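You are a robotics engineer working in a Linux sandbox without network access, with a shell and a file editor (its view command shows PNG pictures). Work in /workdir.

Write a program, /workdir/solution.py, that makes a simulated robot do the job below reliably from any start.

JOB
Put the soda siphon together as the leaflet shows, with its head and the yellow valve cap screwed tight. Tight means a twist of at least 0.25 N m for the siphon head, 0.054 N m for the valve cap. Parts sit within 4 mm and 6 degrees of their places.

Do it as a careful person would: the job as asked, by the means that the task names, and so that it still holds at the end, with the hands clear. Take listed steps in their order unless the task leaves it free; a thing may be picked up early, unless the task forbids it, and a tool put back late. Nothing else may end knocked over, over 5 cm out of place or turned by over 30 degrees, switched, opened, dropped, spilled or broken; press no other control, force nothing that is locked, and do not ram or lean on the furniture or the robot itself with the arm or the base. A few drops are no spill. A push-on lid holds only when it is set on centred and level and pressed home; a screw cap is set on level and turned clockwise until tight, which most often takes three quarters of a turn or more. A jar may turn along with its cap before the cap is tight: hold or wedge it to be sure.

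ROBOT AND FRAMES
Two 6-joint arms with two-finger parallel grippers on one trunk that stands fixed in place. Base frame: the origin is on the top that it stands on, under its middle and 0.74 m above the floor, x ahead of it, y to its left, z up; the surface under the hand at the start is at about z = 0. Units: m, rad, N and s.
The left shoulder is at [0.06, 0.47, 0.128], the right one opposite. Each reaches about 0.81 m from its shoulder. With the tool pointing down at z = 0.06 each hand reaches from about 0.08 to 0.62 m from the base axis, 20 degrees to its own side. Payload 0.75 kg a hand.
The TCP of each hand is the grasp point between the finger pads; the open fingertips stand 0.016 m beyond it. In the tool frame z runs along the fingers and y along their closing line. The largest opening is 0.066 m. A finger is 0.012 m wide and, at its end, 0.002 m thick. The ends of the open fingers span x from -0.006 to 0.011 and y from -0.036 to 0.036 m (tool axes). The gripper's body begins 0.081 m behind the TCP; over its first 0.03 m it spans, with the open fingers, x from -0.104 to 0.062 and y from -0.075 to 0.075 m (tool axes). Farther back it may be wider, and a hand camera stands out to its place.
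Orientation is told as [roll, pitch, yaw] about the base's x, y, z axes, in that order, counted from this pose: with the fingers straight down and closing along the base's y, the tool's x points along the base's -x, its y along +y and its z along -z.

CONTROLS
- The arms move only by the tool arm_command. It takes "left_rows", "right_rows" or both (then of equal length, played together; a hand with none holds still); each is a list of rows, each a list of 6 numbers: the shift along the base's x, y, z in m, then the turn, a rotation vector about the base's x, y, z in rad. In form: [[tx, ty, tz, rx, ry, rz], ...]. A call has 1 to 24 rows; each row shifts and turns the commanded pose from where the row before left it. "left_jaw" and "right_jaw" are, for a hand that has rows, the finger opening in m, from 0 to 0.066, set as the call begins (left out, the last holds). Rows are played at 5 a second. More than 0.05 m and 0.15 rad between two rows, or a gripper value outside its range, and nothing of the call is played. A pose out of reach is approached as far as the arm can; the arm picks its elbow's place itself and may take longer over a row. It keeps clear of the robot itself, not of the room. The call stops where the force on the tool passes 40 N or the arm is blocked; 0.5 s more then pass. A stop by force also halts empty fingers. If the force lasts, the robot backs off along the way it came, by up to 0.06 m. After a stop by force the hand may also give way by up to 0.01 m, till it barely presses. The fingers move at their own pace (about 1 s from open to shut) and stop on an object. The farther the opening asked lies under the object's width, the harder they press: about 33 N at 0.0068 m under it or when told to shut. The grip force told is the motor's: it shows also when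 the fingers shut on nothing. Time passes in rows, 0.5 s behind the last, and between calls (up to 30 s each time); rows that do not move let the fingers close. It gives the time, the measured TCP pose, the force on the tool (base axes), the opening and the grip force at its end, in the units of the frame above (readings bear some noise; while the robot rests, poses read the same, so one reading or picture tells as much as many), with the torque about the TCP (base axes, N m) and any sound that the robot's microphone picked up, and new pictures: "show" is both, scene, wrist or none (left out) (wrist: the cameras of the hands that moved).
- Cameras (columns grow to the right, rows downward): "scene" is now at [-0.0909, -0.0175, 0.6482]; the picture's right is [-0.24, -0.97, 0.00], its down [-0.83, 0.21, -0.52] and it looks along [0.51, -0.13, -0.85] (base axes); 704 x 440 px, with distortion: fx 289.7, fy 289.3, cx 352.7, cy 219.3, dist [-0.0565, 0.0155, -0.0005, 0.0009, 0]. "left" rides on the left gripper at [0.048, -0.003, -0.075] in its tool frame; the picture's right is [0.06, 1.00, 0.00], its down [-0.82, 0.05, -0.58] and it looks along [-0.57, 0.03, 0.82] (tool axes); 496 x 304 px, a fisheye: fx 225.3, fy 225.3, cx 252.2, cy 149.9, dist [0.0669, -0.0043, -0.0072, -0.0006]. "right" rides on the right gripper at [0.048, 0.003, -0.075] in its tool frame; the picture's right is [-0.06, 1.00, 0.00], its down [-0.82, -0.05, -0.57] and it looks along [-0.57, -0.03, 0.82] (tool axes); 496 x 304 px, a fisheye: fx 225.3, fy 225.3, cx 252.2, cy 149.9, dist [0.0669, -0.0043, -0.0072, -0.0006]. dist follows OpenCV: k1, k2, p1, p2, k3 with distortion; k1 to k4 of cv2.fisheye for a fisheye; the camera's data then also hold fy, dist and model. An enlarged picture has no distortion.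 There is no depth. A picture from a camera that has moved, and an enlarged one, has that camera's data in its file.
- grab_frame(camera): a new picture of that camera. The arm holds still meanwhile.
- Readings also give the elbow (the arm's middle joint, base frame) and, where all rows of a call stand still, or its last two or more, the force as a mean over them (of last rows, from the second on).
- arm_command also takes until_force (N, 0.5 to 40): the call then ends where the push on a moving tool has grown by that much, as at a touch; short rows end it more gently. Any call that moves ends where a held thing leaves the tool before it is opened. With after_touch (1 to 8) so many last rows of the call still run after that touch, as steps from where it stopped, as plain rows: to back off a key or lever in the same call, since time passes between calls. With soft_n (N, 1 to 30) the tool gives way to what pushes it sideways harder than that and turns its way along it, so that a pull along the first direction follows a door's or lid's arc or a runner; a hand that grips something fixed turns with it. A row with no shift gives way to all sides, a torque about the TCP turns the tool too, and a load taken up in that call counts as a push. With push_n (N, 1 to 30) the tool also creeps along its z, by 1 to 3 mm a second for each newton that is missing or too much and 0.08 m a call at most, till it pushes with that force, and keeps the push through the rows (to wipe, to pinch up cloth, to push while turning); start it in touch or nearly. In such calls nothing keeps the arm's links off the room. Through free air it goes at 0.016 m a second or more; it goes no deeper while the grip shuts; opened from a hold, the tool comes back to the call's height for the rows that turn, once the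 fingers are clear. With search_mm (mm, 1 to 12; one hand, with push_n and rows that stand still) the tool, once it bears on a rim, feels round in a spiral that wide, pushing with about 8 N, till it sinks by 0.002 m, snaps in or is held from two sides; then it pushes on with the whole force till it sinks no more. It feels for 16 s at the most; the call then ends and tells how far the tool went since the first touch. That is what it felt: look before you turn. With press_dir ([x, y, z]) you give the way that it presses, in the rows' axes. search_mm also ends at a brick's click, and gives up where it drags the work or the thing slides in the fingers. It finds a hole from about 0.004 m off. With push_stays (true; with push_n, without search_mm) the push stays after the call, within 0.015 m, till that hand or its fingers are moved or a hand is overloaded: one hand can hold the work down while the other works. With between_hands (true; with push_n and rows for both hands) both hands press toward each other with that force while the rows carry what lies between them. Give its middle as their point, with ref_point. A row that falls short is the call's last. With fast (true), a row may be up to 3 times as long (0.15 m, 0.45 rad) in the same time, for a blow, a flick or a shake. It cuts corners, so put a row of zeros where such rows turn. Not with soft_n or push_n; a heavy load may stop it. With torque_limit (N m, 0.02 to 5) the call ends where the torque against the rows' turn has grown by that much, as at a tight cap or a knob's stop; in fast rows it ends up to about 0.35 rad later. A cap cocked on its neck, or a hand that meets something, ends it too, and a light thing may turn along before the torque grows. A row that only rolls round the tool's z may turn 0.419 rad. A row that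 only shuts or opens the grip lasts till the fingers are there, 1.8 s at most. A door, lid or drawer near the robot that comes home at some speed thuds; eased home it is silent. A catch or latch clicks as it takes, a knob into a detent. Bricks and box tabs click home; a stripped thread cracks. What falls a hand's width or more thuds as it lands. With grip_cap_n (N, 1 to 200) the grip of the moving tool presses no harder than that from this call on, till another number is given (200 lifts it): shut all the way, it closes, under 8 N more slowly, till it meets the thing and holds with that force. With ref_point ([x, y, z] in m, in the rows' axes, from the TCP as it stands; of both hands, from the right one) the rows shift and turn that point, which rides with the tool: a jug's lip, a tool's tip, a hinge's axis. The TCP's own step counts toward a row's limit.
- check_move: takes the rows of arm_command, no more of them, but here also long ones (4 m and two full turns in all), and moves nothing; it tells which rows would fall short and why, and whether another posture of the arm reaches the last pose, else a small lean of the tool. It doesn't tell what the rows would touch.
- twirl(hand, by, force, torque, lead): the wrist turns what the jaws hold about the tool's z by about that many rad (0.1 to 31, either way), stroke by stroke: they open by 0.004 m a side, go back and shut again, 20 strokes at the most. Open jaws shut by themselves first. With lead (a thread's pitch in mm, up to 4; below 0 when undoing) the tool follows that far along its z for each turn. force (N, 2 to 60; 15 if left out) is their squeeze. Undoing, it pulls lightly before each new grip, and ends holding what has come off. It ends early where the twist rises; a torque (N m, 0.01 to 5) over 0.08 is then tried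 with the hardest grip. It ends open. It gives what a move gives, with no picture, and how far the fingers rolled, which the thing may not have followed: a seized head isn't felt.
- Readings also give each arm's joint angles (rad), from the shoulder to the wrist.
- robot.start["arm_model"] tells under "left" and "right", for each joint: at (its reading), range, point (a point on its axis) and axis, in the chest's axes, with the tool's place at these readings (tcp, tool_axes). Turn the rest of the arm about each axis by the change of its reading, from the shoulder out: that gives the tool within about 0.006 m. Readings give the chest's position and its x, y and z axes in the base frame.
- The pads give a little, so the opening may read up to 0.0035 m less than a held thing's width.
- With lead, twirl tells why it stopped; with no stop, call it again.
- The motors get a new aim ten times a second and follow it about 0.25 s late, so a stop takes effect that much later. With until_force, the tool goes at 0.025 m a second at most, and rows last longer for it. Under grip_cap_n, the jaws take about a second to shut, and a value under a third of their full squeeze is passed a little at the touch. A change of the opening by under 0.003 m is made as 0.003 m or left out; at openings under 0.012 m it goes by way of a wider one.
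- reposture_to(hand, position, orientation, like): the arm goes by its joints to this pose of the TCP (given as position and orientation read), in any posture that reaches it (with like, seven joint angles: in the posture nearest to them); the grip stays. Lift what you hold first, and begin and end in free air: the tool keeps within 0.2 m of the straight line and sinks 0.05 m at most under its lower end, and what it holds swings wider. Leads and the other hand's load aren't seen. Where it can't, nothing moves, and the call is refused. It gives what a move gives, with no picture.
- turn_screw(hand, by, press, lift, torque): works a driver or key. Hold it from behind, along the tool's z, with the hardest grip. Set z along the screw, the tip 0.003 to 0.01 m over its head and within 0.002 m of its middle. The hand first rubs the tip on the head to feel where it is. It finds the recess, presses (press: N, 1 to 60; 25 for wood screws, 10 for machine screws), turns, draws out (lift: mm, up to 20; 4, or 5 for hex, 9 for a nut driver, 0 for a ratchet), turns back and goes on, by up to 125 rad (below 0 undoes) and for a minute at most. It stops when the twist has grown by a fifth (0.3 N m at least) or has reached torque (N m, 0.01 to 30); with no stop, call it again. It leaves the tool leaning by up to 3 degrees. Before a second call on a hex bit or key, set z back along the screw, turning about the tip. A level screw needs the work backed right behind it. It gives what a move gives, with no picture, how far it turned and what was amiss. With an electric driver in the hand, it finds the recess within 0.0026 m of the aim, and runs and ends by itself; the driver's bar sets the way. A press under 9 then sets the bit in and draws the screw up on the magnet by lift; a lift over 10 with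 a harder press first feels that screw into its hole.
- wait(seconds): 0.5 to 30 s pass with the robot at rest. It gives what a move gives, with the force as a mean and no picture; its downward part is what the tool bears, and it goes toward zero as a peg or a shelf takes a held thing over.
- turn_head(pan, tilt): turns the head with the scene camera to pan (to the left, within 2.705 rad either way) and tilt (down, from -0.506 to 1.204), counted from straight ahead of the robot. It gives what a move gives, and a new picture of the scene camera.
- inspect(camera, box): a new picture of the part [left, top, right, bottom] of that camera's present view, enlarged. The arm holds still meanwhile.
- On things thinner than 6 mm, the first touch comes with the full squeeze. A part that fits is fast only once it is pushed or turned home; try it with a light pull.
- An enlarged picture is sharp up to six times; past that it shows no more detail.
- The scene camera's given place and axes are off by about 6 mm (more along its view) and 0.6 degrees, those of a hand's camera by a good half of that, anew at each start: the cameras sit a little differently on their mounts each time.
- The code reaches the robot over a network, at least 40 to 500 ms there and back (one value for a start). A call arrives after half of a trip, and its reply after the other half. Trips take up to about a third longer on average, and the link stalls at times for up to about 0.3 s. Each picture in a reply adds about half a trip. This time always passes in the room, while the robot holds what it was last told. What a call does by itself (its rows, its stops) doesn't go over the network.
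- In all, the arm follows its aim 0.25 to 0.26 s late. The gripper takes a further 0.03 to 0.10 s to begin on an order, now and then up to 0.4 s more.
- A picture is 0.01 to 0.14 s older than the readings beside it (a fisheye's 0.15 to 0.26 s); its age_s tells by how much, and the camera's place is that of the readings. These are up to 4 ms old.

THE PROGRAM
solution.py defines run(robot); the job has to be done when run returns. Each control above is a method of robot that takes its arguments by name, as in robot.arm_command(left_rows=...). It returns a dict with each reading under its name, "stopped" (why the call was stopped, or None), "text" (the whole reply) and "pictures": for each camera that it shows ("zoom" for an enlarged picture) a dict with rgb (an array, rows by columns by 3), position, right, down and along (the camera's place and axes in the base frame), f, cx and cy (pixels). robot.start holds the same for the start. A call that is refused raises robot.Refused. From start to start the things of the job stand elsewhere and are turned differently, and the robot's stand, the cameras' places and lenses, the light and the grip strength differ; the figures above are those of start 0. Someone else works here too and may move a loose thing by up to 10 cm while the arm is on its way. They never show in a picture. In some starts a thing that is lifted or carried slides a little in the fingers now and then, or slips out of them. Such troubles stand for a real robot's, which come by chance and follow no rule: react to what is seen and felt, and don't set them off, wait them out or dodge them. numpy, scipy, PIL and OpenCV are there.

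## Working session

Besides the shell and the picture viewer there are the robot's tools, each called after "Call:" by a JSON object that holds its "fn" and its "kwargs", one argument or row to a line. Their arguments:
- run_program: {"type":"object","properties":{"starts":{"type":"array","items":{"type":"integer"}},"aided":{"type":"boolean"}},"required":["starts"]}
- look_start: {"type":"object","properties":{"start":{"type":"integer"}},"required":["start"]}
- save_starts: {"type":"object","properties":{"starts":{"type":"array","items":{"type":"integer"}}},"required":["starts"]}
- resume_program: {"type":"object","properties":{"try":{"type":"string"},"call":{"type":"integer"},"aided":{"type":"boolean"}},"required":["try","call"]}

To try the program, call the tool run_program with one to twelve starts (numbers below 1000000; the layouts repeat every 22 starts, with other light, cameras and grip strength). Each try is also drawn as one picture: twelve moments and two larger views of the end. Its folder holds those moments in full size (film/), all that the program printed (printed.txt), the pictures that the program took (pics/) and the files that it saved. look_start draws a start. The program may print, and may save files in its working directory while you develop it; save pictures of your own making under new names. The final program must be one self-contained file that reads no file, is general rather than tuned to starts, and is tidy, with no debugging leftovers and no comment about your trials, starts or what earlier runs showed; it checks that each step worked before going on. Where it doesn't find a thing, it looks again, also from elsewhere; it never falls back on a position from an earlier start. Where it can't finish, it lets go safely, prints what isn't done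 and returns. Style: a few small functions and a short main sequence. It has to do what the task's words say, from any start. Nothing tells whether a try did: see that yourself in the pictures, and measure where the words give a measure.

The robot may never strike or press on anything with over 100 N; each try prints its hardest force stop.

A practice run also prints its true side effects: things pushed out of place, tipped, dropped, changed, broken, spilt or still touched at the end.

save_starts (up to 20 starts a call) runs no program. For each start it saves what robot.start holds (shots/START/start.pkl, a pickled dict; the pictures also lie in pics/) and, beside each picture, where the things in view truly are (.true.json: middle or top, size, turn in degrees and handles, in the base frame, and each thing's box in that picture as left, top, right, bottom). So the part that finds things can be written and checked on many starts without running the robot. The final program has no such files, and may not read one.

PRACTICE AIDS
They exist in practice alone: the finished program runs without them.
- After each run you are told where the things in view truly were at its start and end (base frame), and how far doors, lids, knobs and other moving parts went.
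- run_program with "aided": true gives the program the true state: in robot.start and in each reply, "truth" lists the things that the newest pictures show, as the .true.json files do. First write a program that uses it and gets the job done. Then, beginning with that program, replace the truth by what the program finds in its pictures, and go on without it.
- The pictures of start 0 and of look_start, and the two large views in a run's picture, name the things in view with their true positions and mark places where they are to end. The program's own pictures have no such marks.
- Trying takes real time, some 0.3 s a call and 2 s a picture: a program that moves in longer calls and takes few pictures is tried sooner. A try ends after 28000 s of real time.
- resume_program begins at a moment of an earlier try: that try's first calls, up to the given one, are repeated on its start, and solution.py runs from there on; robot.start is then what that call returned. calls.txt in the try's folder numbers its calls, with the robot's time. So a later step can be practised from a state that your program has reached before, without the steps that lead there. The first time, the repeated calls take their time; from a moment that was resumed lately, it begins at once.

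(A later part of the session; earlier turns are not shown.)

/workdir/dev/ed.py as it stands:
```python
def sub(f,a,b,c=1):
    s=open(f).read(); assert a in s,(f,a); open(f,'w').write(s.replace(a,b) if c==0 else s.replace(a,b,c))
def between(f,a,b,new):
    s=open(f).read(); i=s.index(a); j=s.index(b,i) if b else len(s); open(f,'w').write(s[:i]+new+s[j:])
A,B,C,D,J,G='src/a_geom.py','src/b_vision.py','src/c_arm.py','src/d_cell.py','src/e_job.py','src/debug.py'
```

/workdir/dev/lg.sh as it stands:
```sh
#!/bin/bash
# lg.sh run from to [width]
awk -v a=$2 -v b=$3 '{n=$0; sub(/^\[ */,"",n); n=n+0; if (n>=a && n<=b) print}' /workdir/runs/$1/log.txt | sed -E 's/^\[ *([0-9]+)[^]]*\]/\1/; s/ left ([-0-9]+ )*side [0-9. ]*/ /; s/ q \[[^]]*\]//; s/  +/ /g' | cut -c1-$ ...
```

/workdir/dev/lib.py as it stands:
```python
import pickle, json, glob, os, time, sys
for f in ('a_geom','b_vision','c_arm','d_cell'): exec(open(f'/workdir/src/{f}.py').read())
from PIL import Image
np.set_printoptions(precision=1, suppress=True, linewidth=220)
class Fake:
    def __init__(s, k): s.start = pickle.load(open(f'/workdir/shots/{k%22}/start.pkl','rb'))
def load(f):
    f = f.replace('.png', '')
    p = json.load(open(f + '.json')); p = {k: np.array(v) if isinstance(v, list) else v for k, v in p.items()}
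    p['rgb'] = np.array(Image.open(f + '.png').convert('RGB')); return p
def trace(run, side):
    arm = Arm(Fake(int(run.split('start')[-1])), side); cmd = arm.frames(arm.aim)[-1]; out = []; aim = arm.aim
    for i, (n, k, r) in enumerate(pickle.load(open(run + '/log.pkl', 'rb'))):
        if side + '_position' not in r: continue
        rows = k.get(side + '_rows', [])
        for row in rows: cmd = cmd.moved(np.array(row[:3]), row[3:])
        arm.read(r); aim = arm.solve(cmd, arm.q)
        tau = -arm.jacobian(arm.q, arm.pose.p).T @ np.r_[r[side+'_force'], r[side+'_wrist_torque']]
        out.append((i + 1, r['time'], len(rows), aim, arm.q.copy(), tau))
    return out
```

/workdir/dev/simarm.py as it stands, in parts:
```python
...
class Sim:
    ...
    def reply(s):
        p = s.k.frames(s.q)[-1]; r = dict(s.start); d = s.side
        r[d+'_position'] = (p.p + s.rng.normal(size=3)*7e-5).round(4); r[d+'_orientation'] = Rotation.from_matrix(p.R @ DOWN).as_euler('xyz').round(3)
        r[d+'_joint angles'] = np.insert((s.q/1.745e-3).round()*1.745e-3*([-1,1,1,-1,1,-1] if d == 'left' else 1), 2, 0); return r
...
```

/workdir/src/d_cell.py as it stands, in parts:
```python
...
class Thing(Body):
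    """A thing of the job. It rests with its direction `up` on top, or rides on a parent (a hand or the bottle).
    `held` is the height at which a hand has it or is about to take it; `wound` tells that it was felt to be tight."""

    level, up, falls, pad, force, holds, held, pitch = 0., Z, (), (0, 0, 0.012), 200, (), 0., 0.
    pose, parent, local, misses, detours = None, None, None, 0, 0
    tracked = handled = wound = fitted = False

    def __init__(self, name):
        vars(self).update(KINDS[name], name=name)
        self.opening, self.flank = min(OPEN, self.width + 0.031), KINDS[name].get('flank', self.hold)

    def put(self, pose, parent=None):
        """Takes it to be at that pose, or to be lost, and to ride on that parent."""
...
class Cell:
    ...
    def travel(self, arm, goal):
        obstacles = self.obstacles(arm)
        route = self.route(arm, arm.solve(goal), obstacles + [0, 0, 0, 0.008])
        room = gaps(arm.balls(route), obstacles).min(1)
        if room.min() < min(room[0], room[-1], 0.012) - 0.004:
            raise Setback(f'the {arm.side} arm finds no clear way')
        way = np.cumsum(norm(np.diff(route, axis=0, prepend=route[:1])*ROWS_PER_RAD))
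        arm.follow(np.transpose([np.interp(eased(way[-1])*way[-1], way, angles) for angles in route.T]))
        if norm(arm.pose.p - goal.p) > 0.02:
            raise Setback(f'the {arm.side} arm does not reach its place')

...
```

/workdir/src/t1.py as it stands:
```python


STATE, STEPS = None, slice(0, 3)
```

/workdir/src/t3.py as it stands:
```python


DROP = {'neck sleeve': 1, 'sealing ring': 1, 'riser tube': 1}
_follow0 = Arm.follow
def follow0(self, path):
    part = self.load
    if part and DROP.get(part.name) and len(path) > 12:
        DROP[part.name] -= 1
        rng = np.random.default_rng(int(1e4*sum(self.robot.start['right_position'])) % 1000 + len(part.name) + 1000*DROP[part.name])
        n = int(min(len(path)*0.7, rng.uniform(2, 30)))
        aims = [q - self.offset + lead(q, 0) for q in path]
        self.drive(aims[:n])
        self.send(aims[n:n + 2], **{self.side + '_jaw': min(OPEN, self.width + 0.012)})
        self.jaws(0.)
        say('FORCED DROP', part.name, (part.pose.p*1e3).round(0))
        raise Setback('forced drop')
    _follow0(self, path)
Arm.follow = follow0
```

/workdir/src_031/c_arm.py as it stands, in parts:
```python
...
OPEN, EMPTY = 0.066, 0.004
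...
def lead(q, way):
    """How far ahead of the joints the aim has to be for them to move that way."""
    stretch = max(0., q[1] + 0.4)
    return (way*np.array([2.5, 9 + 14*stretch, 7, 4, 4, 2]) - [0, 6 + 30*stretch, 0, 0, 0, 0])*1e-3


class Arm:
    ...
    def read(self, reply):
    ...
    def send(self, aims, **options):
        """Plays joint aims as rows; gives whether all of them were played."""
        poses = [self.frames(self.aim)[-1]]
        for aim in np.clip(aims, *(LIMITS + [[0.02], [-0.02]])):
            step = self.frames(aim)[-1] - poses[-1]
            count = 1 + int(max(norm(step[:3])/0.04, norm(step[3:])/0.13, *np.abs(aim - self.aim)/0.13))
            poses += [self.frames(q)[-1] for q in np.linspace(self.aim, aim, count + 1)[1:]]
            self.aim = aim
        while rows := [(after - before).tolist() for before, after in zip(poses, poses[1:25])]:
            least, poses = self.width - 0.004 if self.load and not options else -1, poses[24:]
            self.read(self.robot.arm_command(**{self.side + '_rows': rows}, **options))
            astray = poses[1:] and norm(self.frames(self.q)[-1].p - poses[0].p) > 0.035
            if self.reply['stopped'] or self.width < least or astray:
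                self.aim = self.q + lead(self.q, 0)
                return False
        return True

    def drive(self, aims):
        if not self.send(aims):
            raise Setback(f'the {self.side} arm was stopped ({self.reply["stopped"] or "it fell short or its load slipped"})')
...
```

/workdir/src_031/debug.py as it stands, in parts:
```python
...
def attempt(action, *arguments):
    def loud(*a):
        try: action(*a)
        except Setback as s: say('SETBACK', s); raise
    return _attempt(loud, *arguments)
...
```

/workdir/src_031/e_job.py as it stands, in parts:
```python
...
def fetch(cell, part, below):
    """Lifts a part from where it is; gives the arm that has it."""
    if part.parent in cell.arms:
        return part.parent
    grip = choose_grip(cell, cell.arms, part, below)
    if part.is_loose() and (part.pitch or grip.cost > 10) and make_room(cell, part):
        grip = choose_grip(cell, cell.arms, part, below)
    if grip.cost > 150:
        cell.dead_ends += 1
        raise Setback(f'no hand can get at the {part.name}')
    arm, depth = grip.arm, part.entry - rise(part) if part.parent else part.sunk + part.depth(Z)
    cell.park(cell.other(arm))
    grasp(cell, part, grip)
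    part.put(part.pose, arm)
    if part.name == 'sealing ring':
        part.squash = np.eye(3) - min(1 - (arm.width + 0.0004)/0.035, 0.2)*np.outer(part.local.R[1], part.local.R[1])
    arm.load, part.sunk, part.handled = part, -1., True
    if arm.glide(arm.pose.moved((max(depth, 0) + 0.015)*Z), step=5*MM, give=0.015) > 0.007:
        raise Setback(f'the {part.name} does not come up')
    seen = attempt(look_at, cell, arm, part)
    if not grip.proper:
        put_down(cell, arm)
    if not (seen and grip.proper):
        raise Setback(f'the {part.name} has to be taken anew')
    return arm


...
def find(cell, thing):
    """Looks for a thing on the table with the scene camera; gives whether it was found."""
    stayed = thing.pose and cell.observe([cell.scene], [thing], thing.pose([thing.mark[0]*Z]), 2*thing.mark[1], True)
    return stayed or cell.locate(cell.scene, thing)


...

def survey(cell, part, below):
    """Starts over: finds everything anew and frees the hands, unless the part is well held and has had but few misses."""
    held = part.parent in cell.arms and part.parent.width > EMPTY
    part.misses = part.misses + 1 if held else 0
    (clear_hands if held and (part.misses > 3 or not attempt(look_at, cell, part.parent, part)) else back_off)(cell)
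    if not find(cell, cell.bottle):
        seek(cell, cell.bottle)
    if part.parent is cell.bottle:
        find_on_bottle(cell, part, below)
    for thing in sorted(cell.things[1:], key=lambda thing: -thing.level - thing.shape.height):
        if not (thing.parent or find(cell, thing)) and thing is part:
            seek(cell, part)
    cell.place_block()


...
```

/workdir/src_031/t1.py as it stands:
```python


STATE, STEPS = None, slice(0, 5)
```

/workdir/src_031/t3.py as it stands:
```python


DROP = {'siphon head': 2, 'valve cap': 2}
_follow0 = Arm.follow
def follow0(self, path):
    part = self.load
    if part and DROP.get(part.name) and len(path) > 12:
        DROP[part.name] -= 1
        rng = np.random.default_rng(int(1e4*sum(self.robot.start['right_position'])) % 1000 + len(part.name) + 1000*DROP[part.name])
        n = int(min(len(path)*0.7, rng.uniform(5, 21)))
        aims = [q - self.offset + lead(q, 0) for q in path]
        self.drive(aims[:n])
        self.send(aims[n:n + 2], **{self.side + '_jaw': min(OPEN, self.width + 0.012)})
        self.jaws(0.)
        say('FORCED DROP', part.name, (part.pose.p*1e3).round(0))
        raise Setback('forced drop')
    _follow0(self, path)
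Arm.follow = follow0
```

```bash
cd /workdir && dev/lg.sh 033_start711 440 580 260; grep "!!" runs/0{27,28,29,31,32,33}_*/log.txt | grep "out of reach" | cut -c1-260
```

```text
440 see AFRESH, s.cap 85/79 d7.0/28 | [ -34.8 -248.2 9. ] tilt [ 0. -0.]
440 grip riser tube l33@-1.4 up [-1. -0. 0.03]
441 left jaws 0.049 {} -> 0.0492 0.0
444 left move by [-370. -377. -174.] to [-101. 72. 95.] err [-0.8 0.1 7.7] [0.1 0.3 0.2] w 0.0492
446 see l.tub 70/161 d5.3/24 | [-183.5 200.9 6.3] tilt [88.3 0.4] off[-0.2 -0. 0.2 -0.2 -0.3 -2.9]
453 left glide by [ 17.8 2.8 -50.4] err [ 0.4 -0.3 1.5] [ 0.1 -0.2 0. ] F [0.0, -0.6, -0.7] w 0.0492
455 see l.tub 74/185 d2.2/12 | [-183.1 201.1 6. ] tilt [88. -0.2] off[-0.1 0.3 0.2 -0.2 -0.3 -2.7]
463 left glide by [ 10.8 4.6 -25.8] err [-4.6 -1.4 9.8] [-0.9 0.2 -0.5] F [0.9, 2.1, -1.1] w 0.0492
463 SETBACK the hand does not get to the riser tube
468 left move by [344. 371. 234.] to [270. 450. 270.] err [ 0.1 0.1 -6.9] [-0.3 0.3 0. ] w 0.0492
470 see AFRESH, s.rin 88/101 d2.7/28, s.bot 87/172 d0.4/7 | [ 0.4 -0. 228. ] tilt [-0. 0.1]
472 see AFRESH, s.hea 91/359 d0.3/28 | [ -43.4 -184.2 35.5] tilt [-0. 0.]
474 see AFRESH, s.tub 57/172 d13.0/28 | [-183. 201. 4.7] tilt [87.2 -0.2]
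476 see AFRESH, s.cap 84/79 d7.9/28 | [ -34.8 -248.2 9. ] tilt [ 0. -0.]
476 grip riser tube l37M-120 up [-1. -0. 0.03]
477 left jaws 0.049 {} -> 0.0492 0.0
480 left move by [-351. -198. -188.] to [-81. 252. 76.] err [2.3 1.1 1.6] [-0.5 -0.2 -0.1] w 0.0492
482 see l.tub 87/201 d3.3/28 | [-183. 201.1 5.9] tilt [88. -0.3] off[-0.1 0.4 0.3 -0.3 -0.1 -2.9]
494 left glide by [ 5.4 -27.2 -36.3] err [-0. 0. -0.5] [ 0.6 -0.7 0.5] F [-1.7, -1.4, -0.7] w 0.0492
496 see l.tub 89/203 d3.4/13 | [-183.3 201.3 6.5] tilt [88.4 -0. ] off[-0.1 0.4 0.2 -0.3 0. -2.9]
506 left glide by [ 5.8 -14.9 -23. ] err [ 0.4 -0.1 0.4] [ 0.8 -0.7 0.4] F [-0.5, -1.1, -1.8] w 0.049
508 see l.tub 81/191 d3.1/12 | [-183.5 201.3 6.7] tilt [88.5 0.2] off[-0. 0.5 0.1 -0.3 0.1 -2.8]
518 left glide by [-0.7 0.2 0.1] err [ 0.9 0.2 -0.3] [ 0.7 -0.8 0.7] F [-0.8, 0.3, -0.3] w 0.0492
519 left jaws 0.0 {'grip_cap_n': 200} -> 0.0085 20.1
524 left glide by [ 0. 0. 15.] err [ 0.8 1.6 -2.1] [-0.5 0.3 -0.4] F [-3.1, -0.3, -2.0] w 0.0069
526 see l.tub 2/81 d3.0/12, l.tub 2/81 d3.0/12 | [-182.8 202.7 19.8] tilt [88. -0.4] off[-0. 0.5 0.1 -0.3 0.1 -2.8]
528 see AFRESH, l.tub 1/86 d6.3/21, l.tub 1/86 d6.3/21 | [-182.6 202.7 19.7] tilt [88. -0.4] off[-0. 0.5 0.1 -0.3 0.1 -2.8]
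528 SETBACK the riser tube is not where it was seen
531 left move by [223. 13. 48.] to [155. 224. 81.] err [-2.4 0.9 -1.4] [ 0.1 0.1 -0.1] w 0.0069
546 left glide by [ 2.4 -0.9 -64.6] err [ 0.1 -1.1 3.5] [1.6 0.8 0. ] F [-2.5, -2.0, -1.3] w 0.0069
547 left jaws 0.0259 {} -> 0.026 0.1
548 left move by [-25. 20. 49.] to [131. 243. 67.] err [1.2 0.1 0.5] [-0.1 -0.3 -0.1] w 0.026
548 SETBACK the riser tube has to be taken anew
552 left move by [138. 207. 202.] to [270. 450. 270.] err [-1.9 -2.1 -1.7] [-0.1 0.6 0.2] w 0.026
554 see AFRESH, s.rin 88/101 d2.2/28, s.bot 91/172 d0.3/8 | [ 0.3 -0.2 228. ] tilt [0. 0.1]
556 see AFRESH, s.hea 91/360 d0.4/28 | [ -43.4 -184.2 35.5] tilt [-0. -0.]
571 locate s.tub 12/165 d11.2/15, s.tub 22/240 d3.8/15, s.tub 1/53 d3.0/15, s.tub 4/162 d9.5/15, s.tub 15/277 d2.7/15, s.tub 5/170 d1.7/15, s.tub 11/209 d3.8/15, s.tub 4/276 d4.2/15, s.tub 40/119 d1.8/15, s.tub 47/133 d0.7/15, s.tub 36/145 d3.3/15, s.tub 20/21
573 see AFRESH, s.cap 87/79 d7.9/28 | [ -34.7 -248.4 9. ] tilt [ 0. -0.]
573 grip riser tube l0@-1.2 up [-0.98 -0. 0.17]
574 left jaws 0.049 {} -> 0.049 0.1
577 left move by [ -18. -327. -146.] to [250. 121. 123.] err [1.3 1.2 3.4] [ 0.5 0.4 -0. ] w 0.049
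579 see l.tub 61/185 d34.9/28 | [ 48.4 220.9 29.6] tilt [56.5 63.9] off[-0.6 -2.5 -0.5 -2.7 2.2 -1.7]
runs/027_start300/log.txt:[632 1039s 1323w 162c]    !! arm_command None ["right hand out of reach, approached as far as the arm can: row 1 (row 1: the arm would meet the robot's body; short by 0.003 m and 0.0 rad)"]
runs/027_start300/log.txt:[633 1040s 1323w 162c]    !! arm_command None ["right hand out of reach, approached as far as the arm can: row 1 (row 1: the arm would meet the robot's body; short by 0.004 m and 0.0 rad)"]
runs/027_start300/log.txt:[634 1041s 1324w 162c]    !! arm_command None ["right hand out of reach, approached as far as the arm can: row 1 (row 1: the arm would meet the robot's body; short by 0.004 m and 0.0 rad)"]
runs/027_start309/log.txt:[558  847s 1129w 162c]    !! arm_command None ["right hand out of reach, approached as far as the arm can: row 7 (row 7: the arm can't take that pose from this posture; short by 0.011 m and 0.035 rad)"]
runs/027_start328/log.txt:[787 1338s 1605w 193c]    !! arm_command None ["right hand out of reach, approached as far as the arm can: row 13 (row 13: the arm can't take that pose from this posture; short by 0.017 m and 0.052 rad)"]
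runs/027_start328/log.txt:[790 1352s 1613w 195c]    !! arm_command None ["right hand out of reach, approached as far as the arm can: row 19 (row 19: the arm can't take that pose from this posture; short by 0.004 m and 0.035 rad)"]
runs/033_start714/log.txt:[304  442s  469w 115c]    !! arm_command None ["left hand out of reach, approached as far as the arm can: row 1 (row 1: the arm would meet the robot's body; short by 0.004 m and 0.0 rad)"]
runs/033_start714/log.txt:[305  443s  469w 115c]    !! arm_command None ["left hand out of reach, approached as far as the arm can: row 1 (row 1: the arm would meet the robot's body; short by 0.004 m and 0.0 rad)"]
runs/033_start714/log.txt:[343  508s  518w 127c]    !! arm_command None ["left hand out of reach, approached as far as the arm can: row 1 (row 1: the arm would meet the robot's body; short by 0.004 m and 0.0 rad)"]
runs/033_start714/log.txt:[344  509s  519w 127c]    !! arm_command None ["left hand out of reach, approached as far as the arm can: row 1 (row 1: the arm would meet the robot's body; short by 0.004 m and 0.0 rad)"]
runs/033_start714/log.txt:[345  510s  519w 127c]    !! arm_command None ["left hand out of reach, approached as far as the arm can: row 1 (row 1: the arm would meet the robot's body; short by 0.004 m and 0.0 rad)"]
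runs/033_start714/log.txt:[446  669s  675w 168c]    !! arm_command None ["left hand out of reach, approached as far as the arm can: row 1 (row 1: the arm would meet the robot's body; short by 0.004 m and 0.0 rad)"]
runs/033_start714/log.txt:[447  670s  675w 168c]    !! arm_command None ["left hand out of reach, approached as far as the arm can: row 1 (row 1: the arm would meet the robot's body; short by 0.007 m and 0.0 rad)"]
runs/033_start714/log.txt:[448  671s  676w 168c]    !! arm_command None ["left hand out of reach, approached as far as the arm can: row 1 (row 1: the arm would meet the robot's body; short by 0.006 m and 0.017 rad)"]
runs/033_start714/log.txt:[454  679s  686w 169c]    !! arm_command None ["left hand out of reach, approached as far as the arm can: row 1 (row 1: the arm would meet the robot's body; short by 0.003 m and 0.0 rad)"]
runs/033_start714/log.txt:[455  680s  687w 169c]    !! arm_command None ["left hand out of reach, approached as far as the arm can: row 1 (row 1: the arm would meet the robot's body; short by 0.008 m and 0.0 rad)"]
```

```bash
cd /workdir && python3 - <<'E'
import pickle,numpy as np
np.set_printoptions(precision=3,suppress=True,linewidth=200)
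L=pickle.load(open('runs/033_start714/log.pkl','rb'))
for n in list(range(444,459))+[479,480,481,482,483]:
    name,k,r=L[n-1]
    if name!='arm_command': print(n,name); continue
    rows=np.array(k.get('left_rows') or k.get('right_rows'))
    print(n,len(rows),rows.sum(0),'|',r['left_position'],r['left_orientation'],r['left_joint angles'],r['left_force'])
print(L[445][2]['text'])
print(L[456][2]['text'])
print(L[479][2]['text'])
E
```

```text
444 7 [0. 0. 0. 0. 0. 0.] | [0.1285, 0.3659, 0.0188] [-0.316, 0.651, -1.009] [0.745, 0.087, 0.0, 2.48, 0.157, 1.279, -0.257] [-1.4, -0.6, 0.6]
445 1 [ 0.    -0.     0.009 -0.014 -0.013  0.002] | [0.13, 0.3646, 0.0242] [-0.309, 0.632, -1.005] [0.745, 0.056, 0.0, 2.48, 0.157, 1.29, -0.257] [2.2, -2.8, -10.3]
446 1 [-0.001  0.001  0.006 -0.001  0.002  0.003] | [0.1289, 0.3652, 0.027] [-0.313, 0.637, -1.003] [0.745, 0.047, 0.0, 2.48, 0.157, 1.304, -0.253] [2.3, -1.3, -9.8]
447 1 [ 0.002 -0.001  0.006  0.001  0.001 -0.006] | [0.1282, 0.3643, 0.0273] [-0.314, 0.637, -1.0] [0.745, 0.045, 0.0, 2.48, 0.162, 1.306, -0.251] [-3.4, -2.7, -13.7]
448 1 [ 0.     0.002  0.006  0.007  0.005 -0.008] | [0.1277, 0.3638, 0.0276] [-0.318, 0.637, -0.998] [0.745, 0.045, 0.0, 2.48, 0.166, 1.306, -0.25] [-0.3, -4.1, -9.9]
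449 1 [-0.002 -0.002 -0.014 -0.001  0.004  0.015] | [0.1274, 0.3609, 0.0211] [-0.321, 0.618, -0.993] [0.747, 0.059, 0.0, 2.487, 0.182, 1.269, -0.258] [0.4, -1.5, 8.3]
450 wait
451 inspect
452 wait
453 1 [-0.     0.     0.01  -0.015 -0.014  0.003] | [0.1282, 0.3617, 0.0231] [-0.313, 0.611, -0.986] [0.745, 0.045, 0.0, 2.489, 0.176, 1.271, -0.253] [2.1, -5.1, -14.0]
454 1 [ 0.    -0.002  0.008 -0.003  0.002 -0.002] | [0.1269, 0.3628, 0.0282] [-0.314, 0.614, -0.988] [0.745, 0.026, 0.0, 2.489, 0.176, 1.293, -0.25] [0.1, -3.9, -12.4]
455 1 [-0.001 -0.001  0.008 -0.001  0.007 -0.002] | [0.127, 0.3627, 0.0284] [-0.314, 0.614, -0.988] [0.745, 0.026, 0.0, 2.489, 0.176, 1.295, -0.25] [0.1, -2.9, -13.9]
456 1 [-0.001  0.003 -0.014  0.016  0.003  0.   ] | [0.1273, 0.3621, 0.0228] [-0.313, 0.607, -0.981] [0.742, 0.04, 0.0, 2.494, 0.178, 1.269, -0.253] [1.5, -3.7, 12.6]
457 24 [ 0.115 -0.113  0.161 -0.159 -0.461  0.492] | [0.1284, 0.3594, 0.0142] [-0.307, 0.595, -0.963] [0.742, 0.066, 0.0, 2.499, 0.19, 1.222, -0.251] [3.8, -3.8, 9.4]
458 wait
479 24 [ 0.099 -0.211  0.266  0.664 -1.33  -1.019] | [0.3563, 0.2194, 0.4955] [2.208, 0.284, -0.958] [1.138, -0.026, 0.0, 1.759, -2.176, 1.642, -0.202] [-2.2, 5.1, -2.2]
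480 24 [-0.208 -0.311 -0.245  0.934 -0.418 -0.673] | [0.1136, -0.0863, 0.3034] [3.009, 0.872, -1.332] [1.59, 0.461, 0.0, 1.813, -2.812, 1.45, -0.216] [-16.5, 10.0, 33.9]
481 wait
482 24 [ 0.231  0.144  0.055 -0.164  0.735  0.387] | [0.3769, 0.0445, 0.2943] [1.841, 0.89, -1.751] [1.203, 0.194, 0.0, 1.904, -2.168, 1.045, -0.15] [2.8, -7.6, -3.3]
483 wait
time: 669.4
left_position: [0.1289, 0.3652, 0.027]
left_orientation: [-0.313, 0.637, -1.003]
left_force: [2.3, -1.3, -9.8]
left_wrist_torque: [-0.18, -0.2, 0.09]
left_grip_width: 0.0308
left_gripper_force: 6.1
left_joint angles: [0.745, 0.047, 0.0, 2.48, 0.157, 1.304, -0.253]
left_elbow: [0.1138, 0.42, 0.425]
left hand out of reach, approached as far as the arm can: row 1 (row 1: the arm would meet the robot's body; short by 0.004 m and 0.0 rad)
right_position: [0.2246, -0.4503, 0.3303]
right_orientation: [-0.033, 0.086, -0.091]
right_force: [0.4, 0.3, 0.3]
right_wrist_torque: [-0.01, -0.01, 0.0]
right_grip_width: 0.0659
right_gripper_force: 0.0
right_joint angles: [0.134, -0.511, 0.0, 1.705, -0.014, 2.04, 0.218]
right_elbow: [-0.034, -0.4831, 0.4189]
left joints allow a turn about the tool's z of: [0.349, 0.0]
chest position: [-0.0, 0.0001, 0.1279]
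chest axes: [[1.0, 0.0, 0.0], [0.0, 1.0, 0.0], [0.0, 0.0, 1.0]]
head pan, tilt: [0.002, 1.15]
time: 684.2
left_position: [0.1284, 0.3594, 0.0142]
left_orientation: [-0.307, 0.595, -0.963]
left_force: [3.8, -3.8, 9.4]
left_wrist_torque: [0.14, -0.13, -0.05]
left_grip_width: 0.0305
left_gripper_force: 5.4
left_joint angles: [0.742, 0.066, 0.0, 2.499, 0.19, 1.222, -0.251]
left_elbow: [0.119, 0.416, 0.4229]
right_position: [0.2246, -0.4503, 0.3303]
right_orientation: [-0.033, 0.086, -0.091]
right_force: [0.3, 0.1, 1.2]
right_wrist_torque: [0.02, 0.01, 0.02]
right_grip_width: 0.0659
right_gripper_force: 0.0
right_joint angles: [0.134, -0.511, 0.0, 1.705, -0.014, 2.04, 0.218]
right_elbow: [-0.034, -0.4831, 0.4189]
left joints allow a turn about the tool's z of: [0.873, -0.349]
chest position: [-0.0, 0.0001, 0.1279]
chest axes: [[1.0, 0.0, 0.0001], [0.0, 1.0, 0.0002], [-0.0001, -0.0002, 1.0]]
head pan, tilt: [0.002, 1.15]
stops so far: 1, the hardest at 51 N
stopped in row 3 (left hand): the force on the tool passed its limit at 51 N (the readings are from after the stop); the commanded pose is now the measured one
time: 740.2
left_position: [0.1136, -0.0863, 0.3034]
left_orientation: [3.009, 0.872, -1.332]
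left_force: [-16.5, 10.0, 33.9]
left_wrist_torque: [2.87, 2.39, 0.45]
left_grip_width: 0.0305
left_gripper_force: 6.0
left_joint angles: [1.59, 0.461, 0.0, 1.813, -2.812, 1.45, -0.216]
left_elbow: [0.0558, 0.2831, 0.37]
right_position: [0.2246, -0.4503, 0.3303]
right_orientation: [-0.033, 0.086, -0.091]
right_force: [0.4, 0.7, 0.4]
right_wrist_torque: [-0.02, -0.02, 0.0]
right_grip_width: 0.0659
right_gripper_force: 0.0
right_joint angles: [0.134, -0.511, 0.0, 1.705, -0.014, 2.04, 0.218]
right_elbow: [-0.034, -0.4831, 0.4189]
left joints allow a turn about the tool's z of: [2.793, -3.316]
chest position: [-0.0, 0.0001, 0.1279]
chest axes: [[1.0, 0.0, 0.0002], [0.0, 1.0, -0.0001], [-0.0002, 0.0001, 1.0]]
head pan, tilt: [0.002, 1.15]
stops so far: 1, the hardest at 51 N
```

```bash
cd /workdir && cp -r src src_033 && python3 - <<'E'
exec(open('dev/ed.py').read())
sub(C,"""                self.aim = self.q + lead(self.q, 0)
                return False
        return True
""","""                self.aim = self.q + lead(self.q, 0)
                return False
        if 'out of reach' in self.reply['text']:
            self.aim = self.q + lead(self.q, 0)
        return True
""")
sub(C,'''"""Plays joint aims as rows; gives whether all of them were played."""''','''"""Plays joint aims as rows; gives whether all were played. A stop, or a row that falls short, resets the aim."""''')
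sub(D,"""        if room.min() < min(room[0], room[-1], 0.012) - 0.004:""","""        if room.min() < min(room[0], room[-1], 0.012) - 0.004 or room[-1] < -0.01:""")
sub(D,"pose, parent, local, misses, detours = None, None, None, 0, 0","pose, parent, local, chances, detours = None, None, None, 0, 0")
sub(D,"""    `held` is the height at which a hand has it or is about to take it; `wound` tells that it was felt to be tight.\"\"\"""",
"""    `held` is the height at which a hand has it or is about to take it, `chances` the setbacks that this grip may
    still have; `wound` tells that it was felt to be tight.\"\"\"""")
sub(J,"arm.load, part.sunk, part.handled = part, -1., True","arm.load, part.sunk, part.handled, part.chances = part, -1., True, 3*grip.proper")
between(J,"def survey(","    if not find(cell, cell.bottle):",'''def survey(cell, part, below):
    """Starts over: finds everything anew and frees the hands, unless the part is well held and has chances left."""
    held = part.parent in cell.arms and part.parent.width > EMPTY
    part.chances -= 1
    (clear_hands if held and (part.chances < 0 or not attempt(look_at, cell, part.parent, part)) else back_off)(cell)
''')
E
grep -n "misses" src/*.py dev/*.py | head; cat dev/dryall.py | head -60; ls dev
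```

```text
import sys; sys.path.insert(0,'/workdir/dev')
import dry, numpy as np, time
from multiprocessing import Pool
np.set_printoptions(precision=2,suppress=True,linewidth=200)
dry.LIM=.008
def job(k):
    out=[]
    def tweak(G,T,S):
        G['say']=out.append
    s=dry.dry(k,tweak=tweak)
    return s+'\n   '+', '.join(out)
with Pool(2) as p:
    for s in p.imap(job,[int(a) for a in sys.argv[1:]] or range(22)): print(s,flush=True)
an1.py
an2.py
an3.py
an4.py
base0.py
blob.py
blob2.py
blob3.py
blob4.py
c1.py
capfit.py
cases.py
dry.py
dryall.py
drydrop.py
e1.py
e2.py
e3.py
ed.py
events.py
fallen.py
fallen_cases.txt
fingerfit.py
gt.pkl
h1.py
headfit.py
kin.py
lg.sh
lib.py
pics.py
plan.py
replay.py
resid.py
ringfit.py
robust.py
sh.py
shadow.py
shapefit.py
shapes0.py
simarm.py
sum.sh
tools.py
vis.py
```

```bash
cd /workdir && grep -n "text\|def dry\|src/\|build" dev/dry.py dev/simarm.py dev/drydrop.py | head -20; export OMP_NUM_THREADS=1 OPENBLAS_NUM_THREADS=1; nproc; time python3 dev/dryall.py 3 12 2>&1 | cut -c1-400
```

```text
dev/dry.py:4:SRC=''.join(open(f'/workdir/src/{n}.py').read() for n in ('a_geom','b_vision','c_arm','d_cell','e_job'))
dev/dry.py:11:def dry(k, verbose=False, tweak=None):
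1
3: t388 cpu 82 route 58 bottle moved [ 0. -0.] [] sleeve:53/155/314 ring:52/136/280 tube:41/314/478 head:44/158/290 cap:54/169/319
   sleeve l0@0.6, ring l3@0.5, tube l0@1.0, head r2@0.0, cap r4@0.0
12: t389 cpu 85 route 58 bottle moved [-0. -0.] [] sleeve:59/156/302 ring:59/152/263 tube:45/308/471 head:76/133/288 cap:81/155/315
   sleeve l0@0.6, ring l3@0.5, tube l0@1.0, head r2@0.0, cap r4@0.0
real	1m26.388s
user	2m46.531s
sys	0m0.798s
```

```bash
cd /workdir && ./build.sh src/e_job.py src/t1.py src/t3.py src/debug.py
```

```text
1705 solution.py
```

Call:
{"fn": "run_program", "kwargs": {
  "starts": [714,720,721,722]
}}

```text
start 714: the program ran to its end; ended at 1132 s after 716 calls; force stops 0; side effects: none; picture: runs/034_start714/film.png
truly, at the start (base frame, m): siphon bottle middle [0.137, -0.098, 0.111], turned -84.0 degrees; neck sleeve middle [0.142, 0.174, 0.034], turned -82.0 degrees; sealing ring middle [0.152, 0.104, 0.035], turned -82.0 degrees; riser tube middle [0.162, 0.035, 0.108], turned -82.0 degrees; siphon head middle [0.021, -0.239, 0.036], turned -62.0 degrees; valve cap middle [0.199, -0.371, 0.009], turned -101.0 degrees; leaflet middle [0.36, -0.336, 0.133], turned -79.0 degrees
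truly, at the end (base frame, m): siphon bottle middle [0.137, -0.098, 0.111], turned -84.0 degrees; neck sleeve middle [0.137, -0.098, 0.2], turned 126.0 degrees; sealing ring middle [0.137, -0.098, 0.228], turned 133.0 degrees; riser tube middle [0.136, -0.098, 0.147], turned 77.0 degrees; siphon head middle [0.021, -0.239, 0.036], turned -62.0 degrees; valve cap middle [0.199, -0.371, 0.009], turned -101.0 degrees; leaflet middle [0.36, -0.336, 0.133], turned -79.0 degrees; drying block middle [0.152, 0.104, 0.017], turned -82.0 degrees
Setback: forced drop.
Setback: the neck sleeve has to be taken anew.
Setback: forced drop.
Setback: the sealing ring has to be taken anew.
Setback: forced drop.

start 720: the program ran to its end; ended at 1019 s after 706 calls; force stops 0; side effects: none; picture: runs/034_start720/film.png
truly, at the start (base frame, m): siphon bottle middle [0.132, -0.056, 0.111], turned -75.0 degrees; neck sleeve middle [0.045, 0.24, 0.034], turned -74.0 degrees; sealing ring middle [0.064, 0.172, 0.035], turned -74.0 degrees; riser tube middle [0.083, 0.105, 0.108], turned -74.0 degrees; siphon head middle [0.101, -0.232, 0.036], turned -90.0 degrees; valve cap middle [0.167, -0.288, 0.009], turned -71.0 degrees; leaflet middle [0.369, -0.426, 0.133], turned -95.0 degrees
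truly, at the end (base frame, m): siphon bottle middle [0.13, -0.127, 0.111], turned -76.0 degrees; neck sleeve middle [0.13, -0.127, 0.2], turned 174.0 degrees; sealing ring middle [0.13, -0.127, 0.228], turned -46.0 degrees; riser tube middle [0.13, -0.128, 0.147], turned -28.0 degrees; siphon head middle [0.101, -0.232, 0.036], turned -90.0 degrees; valve cap middle [0.167, -0.288, 0.009], turned -71.0 degrees; leaflet middle [0.369, -0.426, 0.133], turned -95.0 degrees; drying block middle [0.064, 0.173, 0.017], turned -74.0 degrees
Setback: forced drop.
Setback: forced drop.
Setback: the sealing ring has to be taken anew.
Setback: forced drop.

start 721: the program ran to its end; ended at 773 s after 503 calls; force stops 0; side effects: none; picture: runs/034_start721/film.png
truly, at the start (base frame, m): siphon bottle middle [0.175, -0.082, 0.111], turned -68.0 degrees; neck sleeve middle [0.18, 0.2, 0.034], turned -123.0 degrees; sealing ring middle [0.142, 0.141, 0.035], turned -123.0 degrees; riser tube middle [0.105, 0.082, 0.108], turned -123.0 degrees; siphon head middle [0.122, -0.254, 0.036], turned -51.0 degrees; valve cap middle [0.002, -0.32, 0.009], turned -56.0 degrees; leaflet middle [0.317, -0.394, 0.133], turned -87.0 degrees
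truly, at the end (base frame, m): siphon bottle middle [0.175, -0.082, 0.111], turned -68.0 degrees; neck sleeve middle [0.175, -0.081, 0.2], turned 31.0 degrees; sealing ring middle [0.351, -0.197, 0.01], turned -63.0 degrees; riser tube middle [0.105, 0.082, 0.108], turned -123.0 degrees; siphon head middle [0.122, -0.254, 0.036], turned -51.0 degrees; valve cap middle [0.002, -0.32, 0.009], turned -56.0 degrees; leaflet middle [0.317, -0.394, 0.133], turned -87.0 degrees; drying block middle [0.142, 0.141, 0.017], turned -123.0 degrees
Setback: forced drop.
Setback: the neck sleeve has to be taken anew.
Setback: forced drop.
Setback: the sealing ring is not seen in its place.
Setback: no hand can get at the sealing ring.
Setback: no hand can get at the sealing ring.
Not fitted: sealing ring, riser tube, siphon head, valve cap

start 722: the program ran to its end; ended at 1490 s after 801 calls; force stops 0; side effects: none; picture: runs/034_start722/film.png
truly, at the start (base frame, m): siphon bottle middle [0.172, -0.06, 0.111], turned -90.0 degrees; neck sleeve middle [0.241, 0.256, 0.034], turned -84.0 degrees; sealing ring middle [0.249, 0.186, 0.035], turned -84.0 degrees; riser tube middle [0.256, 0.116, 0.108], turned -84.0 degrees; siphon head middle [0.078, -0.185, 0.036], turned -80.0 degrees; valve cap middle [0.155, -0.383, 0.009], turned -83.0 degrees; drying block middle [0.249, 0.186, 0.017], turned -84.0 degrees; leaflet middle [0.359, -0.438, 0.133], turned -104.0 degrees
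truly, at the end (base frame, m): siphon bottle middle [0.172, -0.06, 0.111], turned -90.0 degrees; neck sleeve middle [0.171, -0.059, 0.2], turned 31.0 degrees; sealing ring middle [0.171, -0.058, 0.228], turned -5.0 degrees; riser tube middle [0.606, 0.492, 0.006], turned 17.0 degrees; siphon head middle [0.078, -0.185, 0.036], turned -80.0 degrees; valve cap middle [0.155, -0.383, 0.009], turned -83.0 degrees; leaflet middle [0.359, -0.438, 0.133], turned -104.0 degrees; drying block middle [0.248, 0.186, 0.017], turned -84.0 degrees
Setback: forced drop.
Setback: forced drop.
Setback: forced drop.
Setback: the left arm was stopped (stopped in row 8 (left hand): the held thing left the tool; the commanded pose is now the measured one).
Setback: the riser tube is nowhere to be seen.
Setback: the riser tube is nowhere to be seen.
Not fitted: riser tube, siphon head, valve cap
```

```bash
cd /workdir; grep -n "SETBACK\|FORCED\|!!\|grip " runs/034_start721/log.txt | cut -c1-200;  echo; grep -n "SETBACK\|FORCED\|!!\|grip " runs/034_start722/log.txt | cut -c1-200
```

```text
16:[ 35   26s   75w  26c] grip neck sleeve l0@0.6 up [0. 0. 1.]
29:[ 79  102s  116w  32c] FORCED DROP neck sleeve [192. 216. 119.]
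31:[ 79  102s  116w  32c] SETBACK forced drop
39:[107  147s  181w  59c] grip neck sleeve l19M-22 up [-0.  0. -1.]
55:[163  230s  250w  66c] SETBACK the neck sleeve has to be taken anew
63:[191  253s  307w  89c] grip neck sleeve l2@1.2 up [-1.  -0.   0.1]
92:[280  384s  423w 113c] grip sealing ring l3@0.6 up [0. 0. 1.]
106:[325  451s  471w 121c] FORCED DROP sealing ring [153. 143.  79.]
108:[325  451s  471w 121c] SETBACK forced drop
115:[349  502s  540w 153c] grip sealing ring l3@0.6 up [0. 0. 1.]
140:[435  631s  675w 187c]    !! arm_command None ['heard: thud']
145:[444  645s  699w 202c] SETBACK the sealing ring is not seen in its place
165:[491  758s  791w 234c] grip sealing ring r246M3 up [0. 0. 1.]
166:[491  758s  791w 234c] SETBACK no hand can get at the sealing ring
172:[502  769s  799w 236c] grip sealing ring r247M3 up [0. 0. 1.]
173:[502  769s  799w 236c] SETBACK no hand can get at the sealing ring

16:[ 33   35s   69w  20c] grip neck sleeve l0@0.6 up [0. 0. 1.]
29:[ 79  104s  111w  26c] FORCED DROP neck sleeve [250. 245. 121.]
31:[ 79  104s  111w  26c] SETBACK forced drop
39:[105  136s  154w  39c] grip neck sleeve l0@0.6 up [0. 0. 1.]
70:[211  267s  298w  67c] grip sealing ring l3@0.5 up [0. 0. 1.]
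84:[252  337s  349w  75c] FORCED DROP sealing ring [244. 223.  86.]
86:[252  337s  349w  75c] SETBACK forced drop
93:[268  362s  376w  84c] grip sealing ring l3@0.5 up [0. 0. 1.]
122:[356  479s  504w 109c] grip riser tube l0@1.0 up [0. 0. 1.]
135:[401  547s  557w 118c]    !! arm_command None ['heard: thud']
137:[402  549s  558w 118c] FORCED DROP riser tube [307.  67. 234.]
139:[402  549s  558w 118c] SETBACK forced drop
145:[426  588s  612w 143c] grip riser tube l6@-1.4 up [-1.   -0.    0.03]
157:[474  656s  660w 150c]    !! arm_command stopped in row 8 (left hand): the held thing left the tool; the commanded pose is now the measured one ['heard: thud', 'stopped in row 8 (left hand): the h
159:[474  656s  660w 150c] SETBACK the left arm was stopped (stopped in row 8 (left hand): the held thing left the tool; the commanded pose is now the measured one)
188:[638 1070s 1192w 436c] SETBACK the riser tube is nowhere to be seen
216:[800 1487s 1732w 733c] SETBACK the riser tube is nowhere to be seen
```

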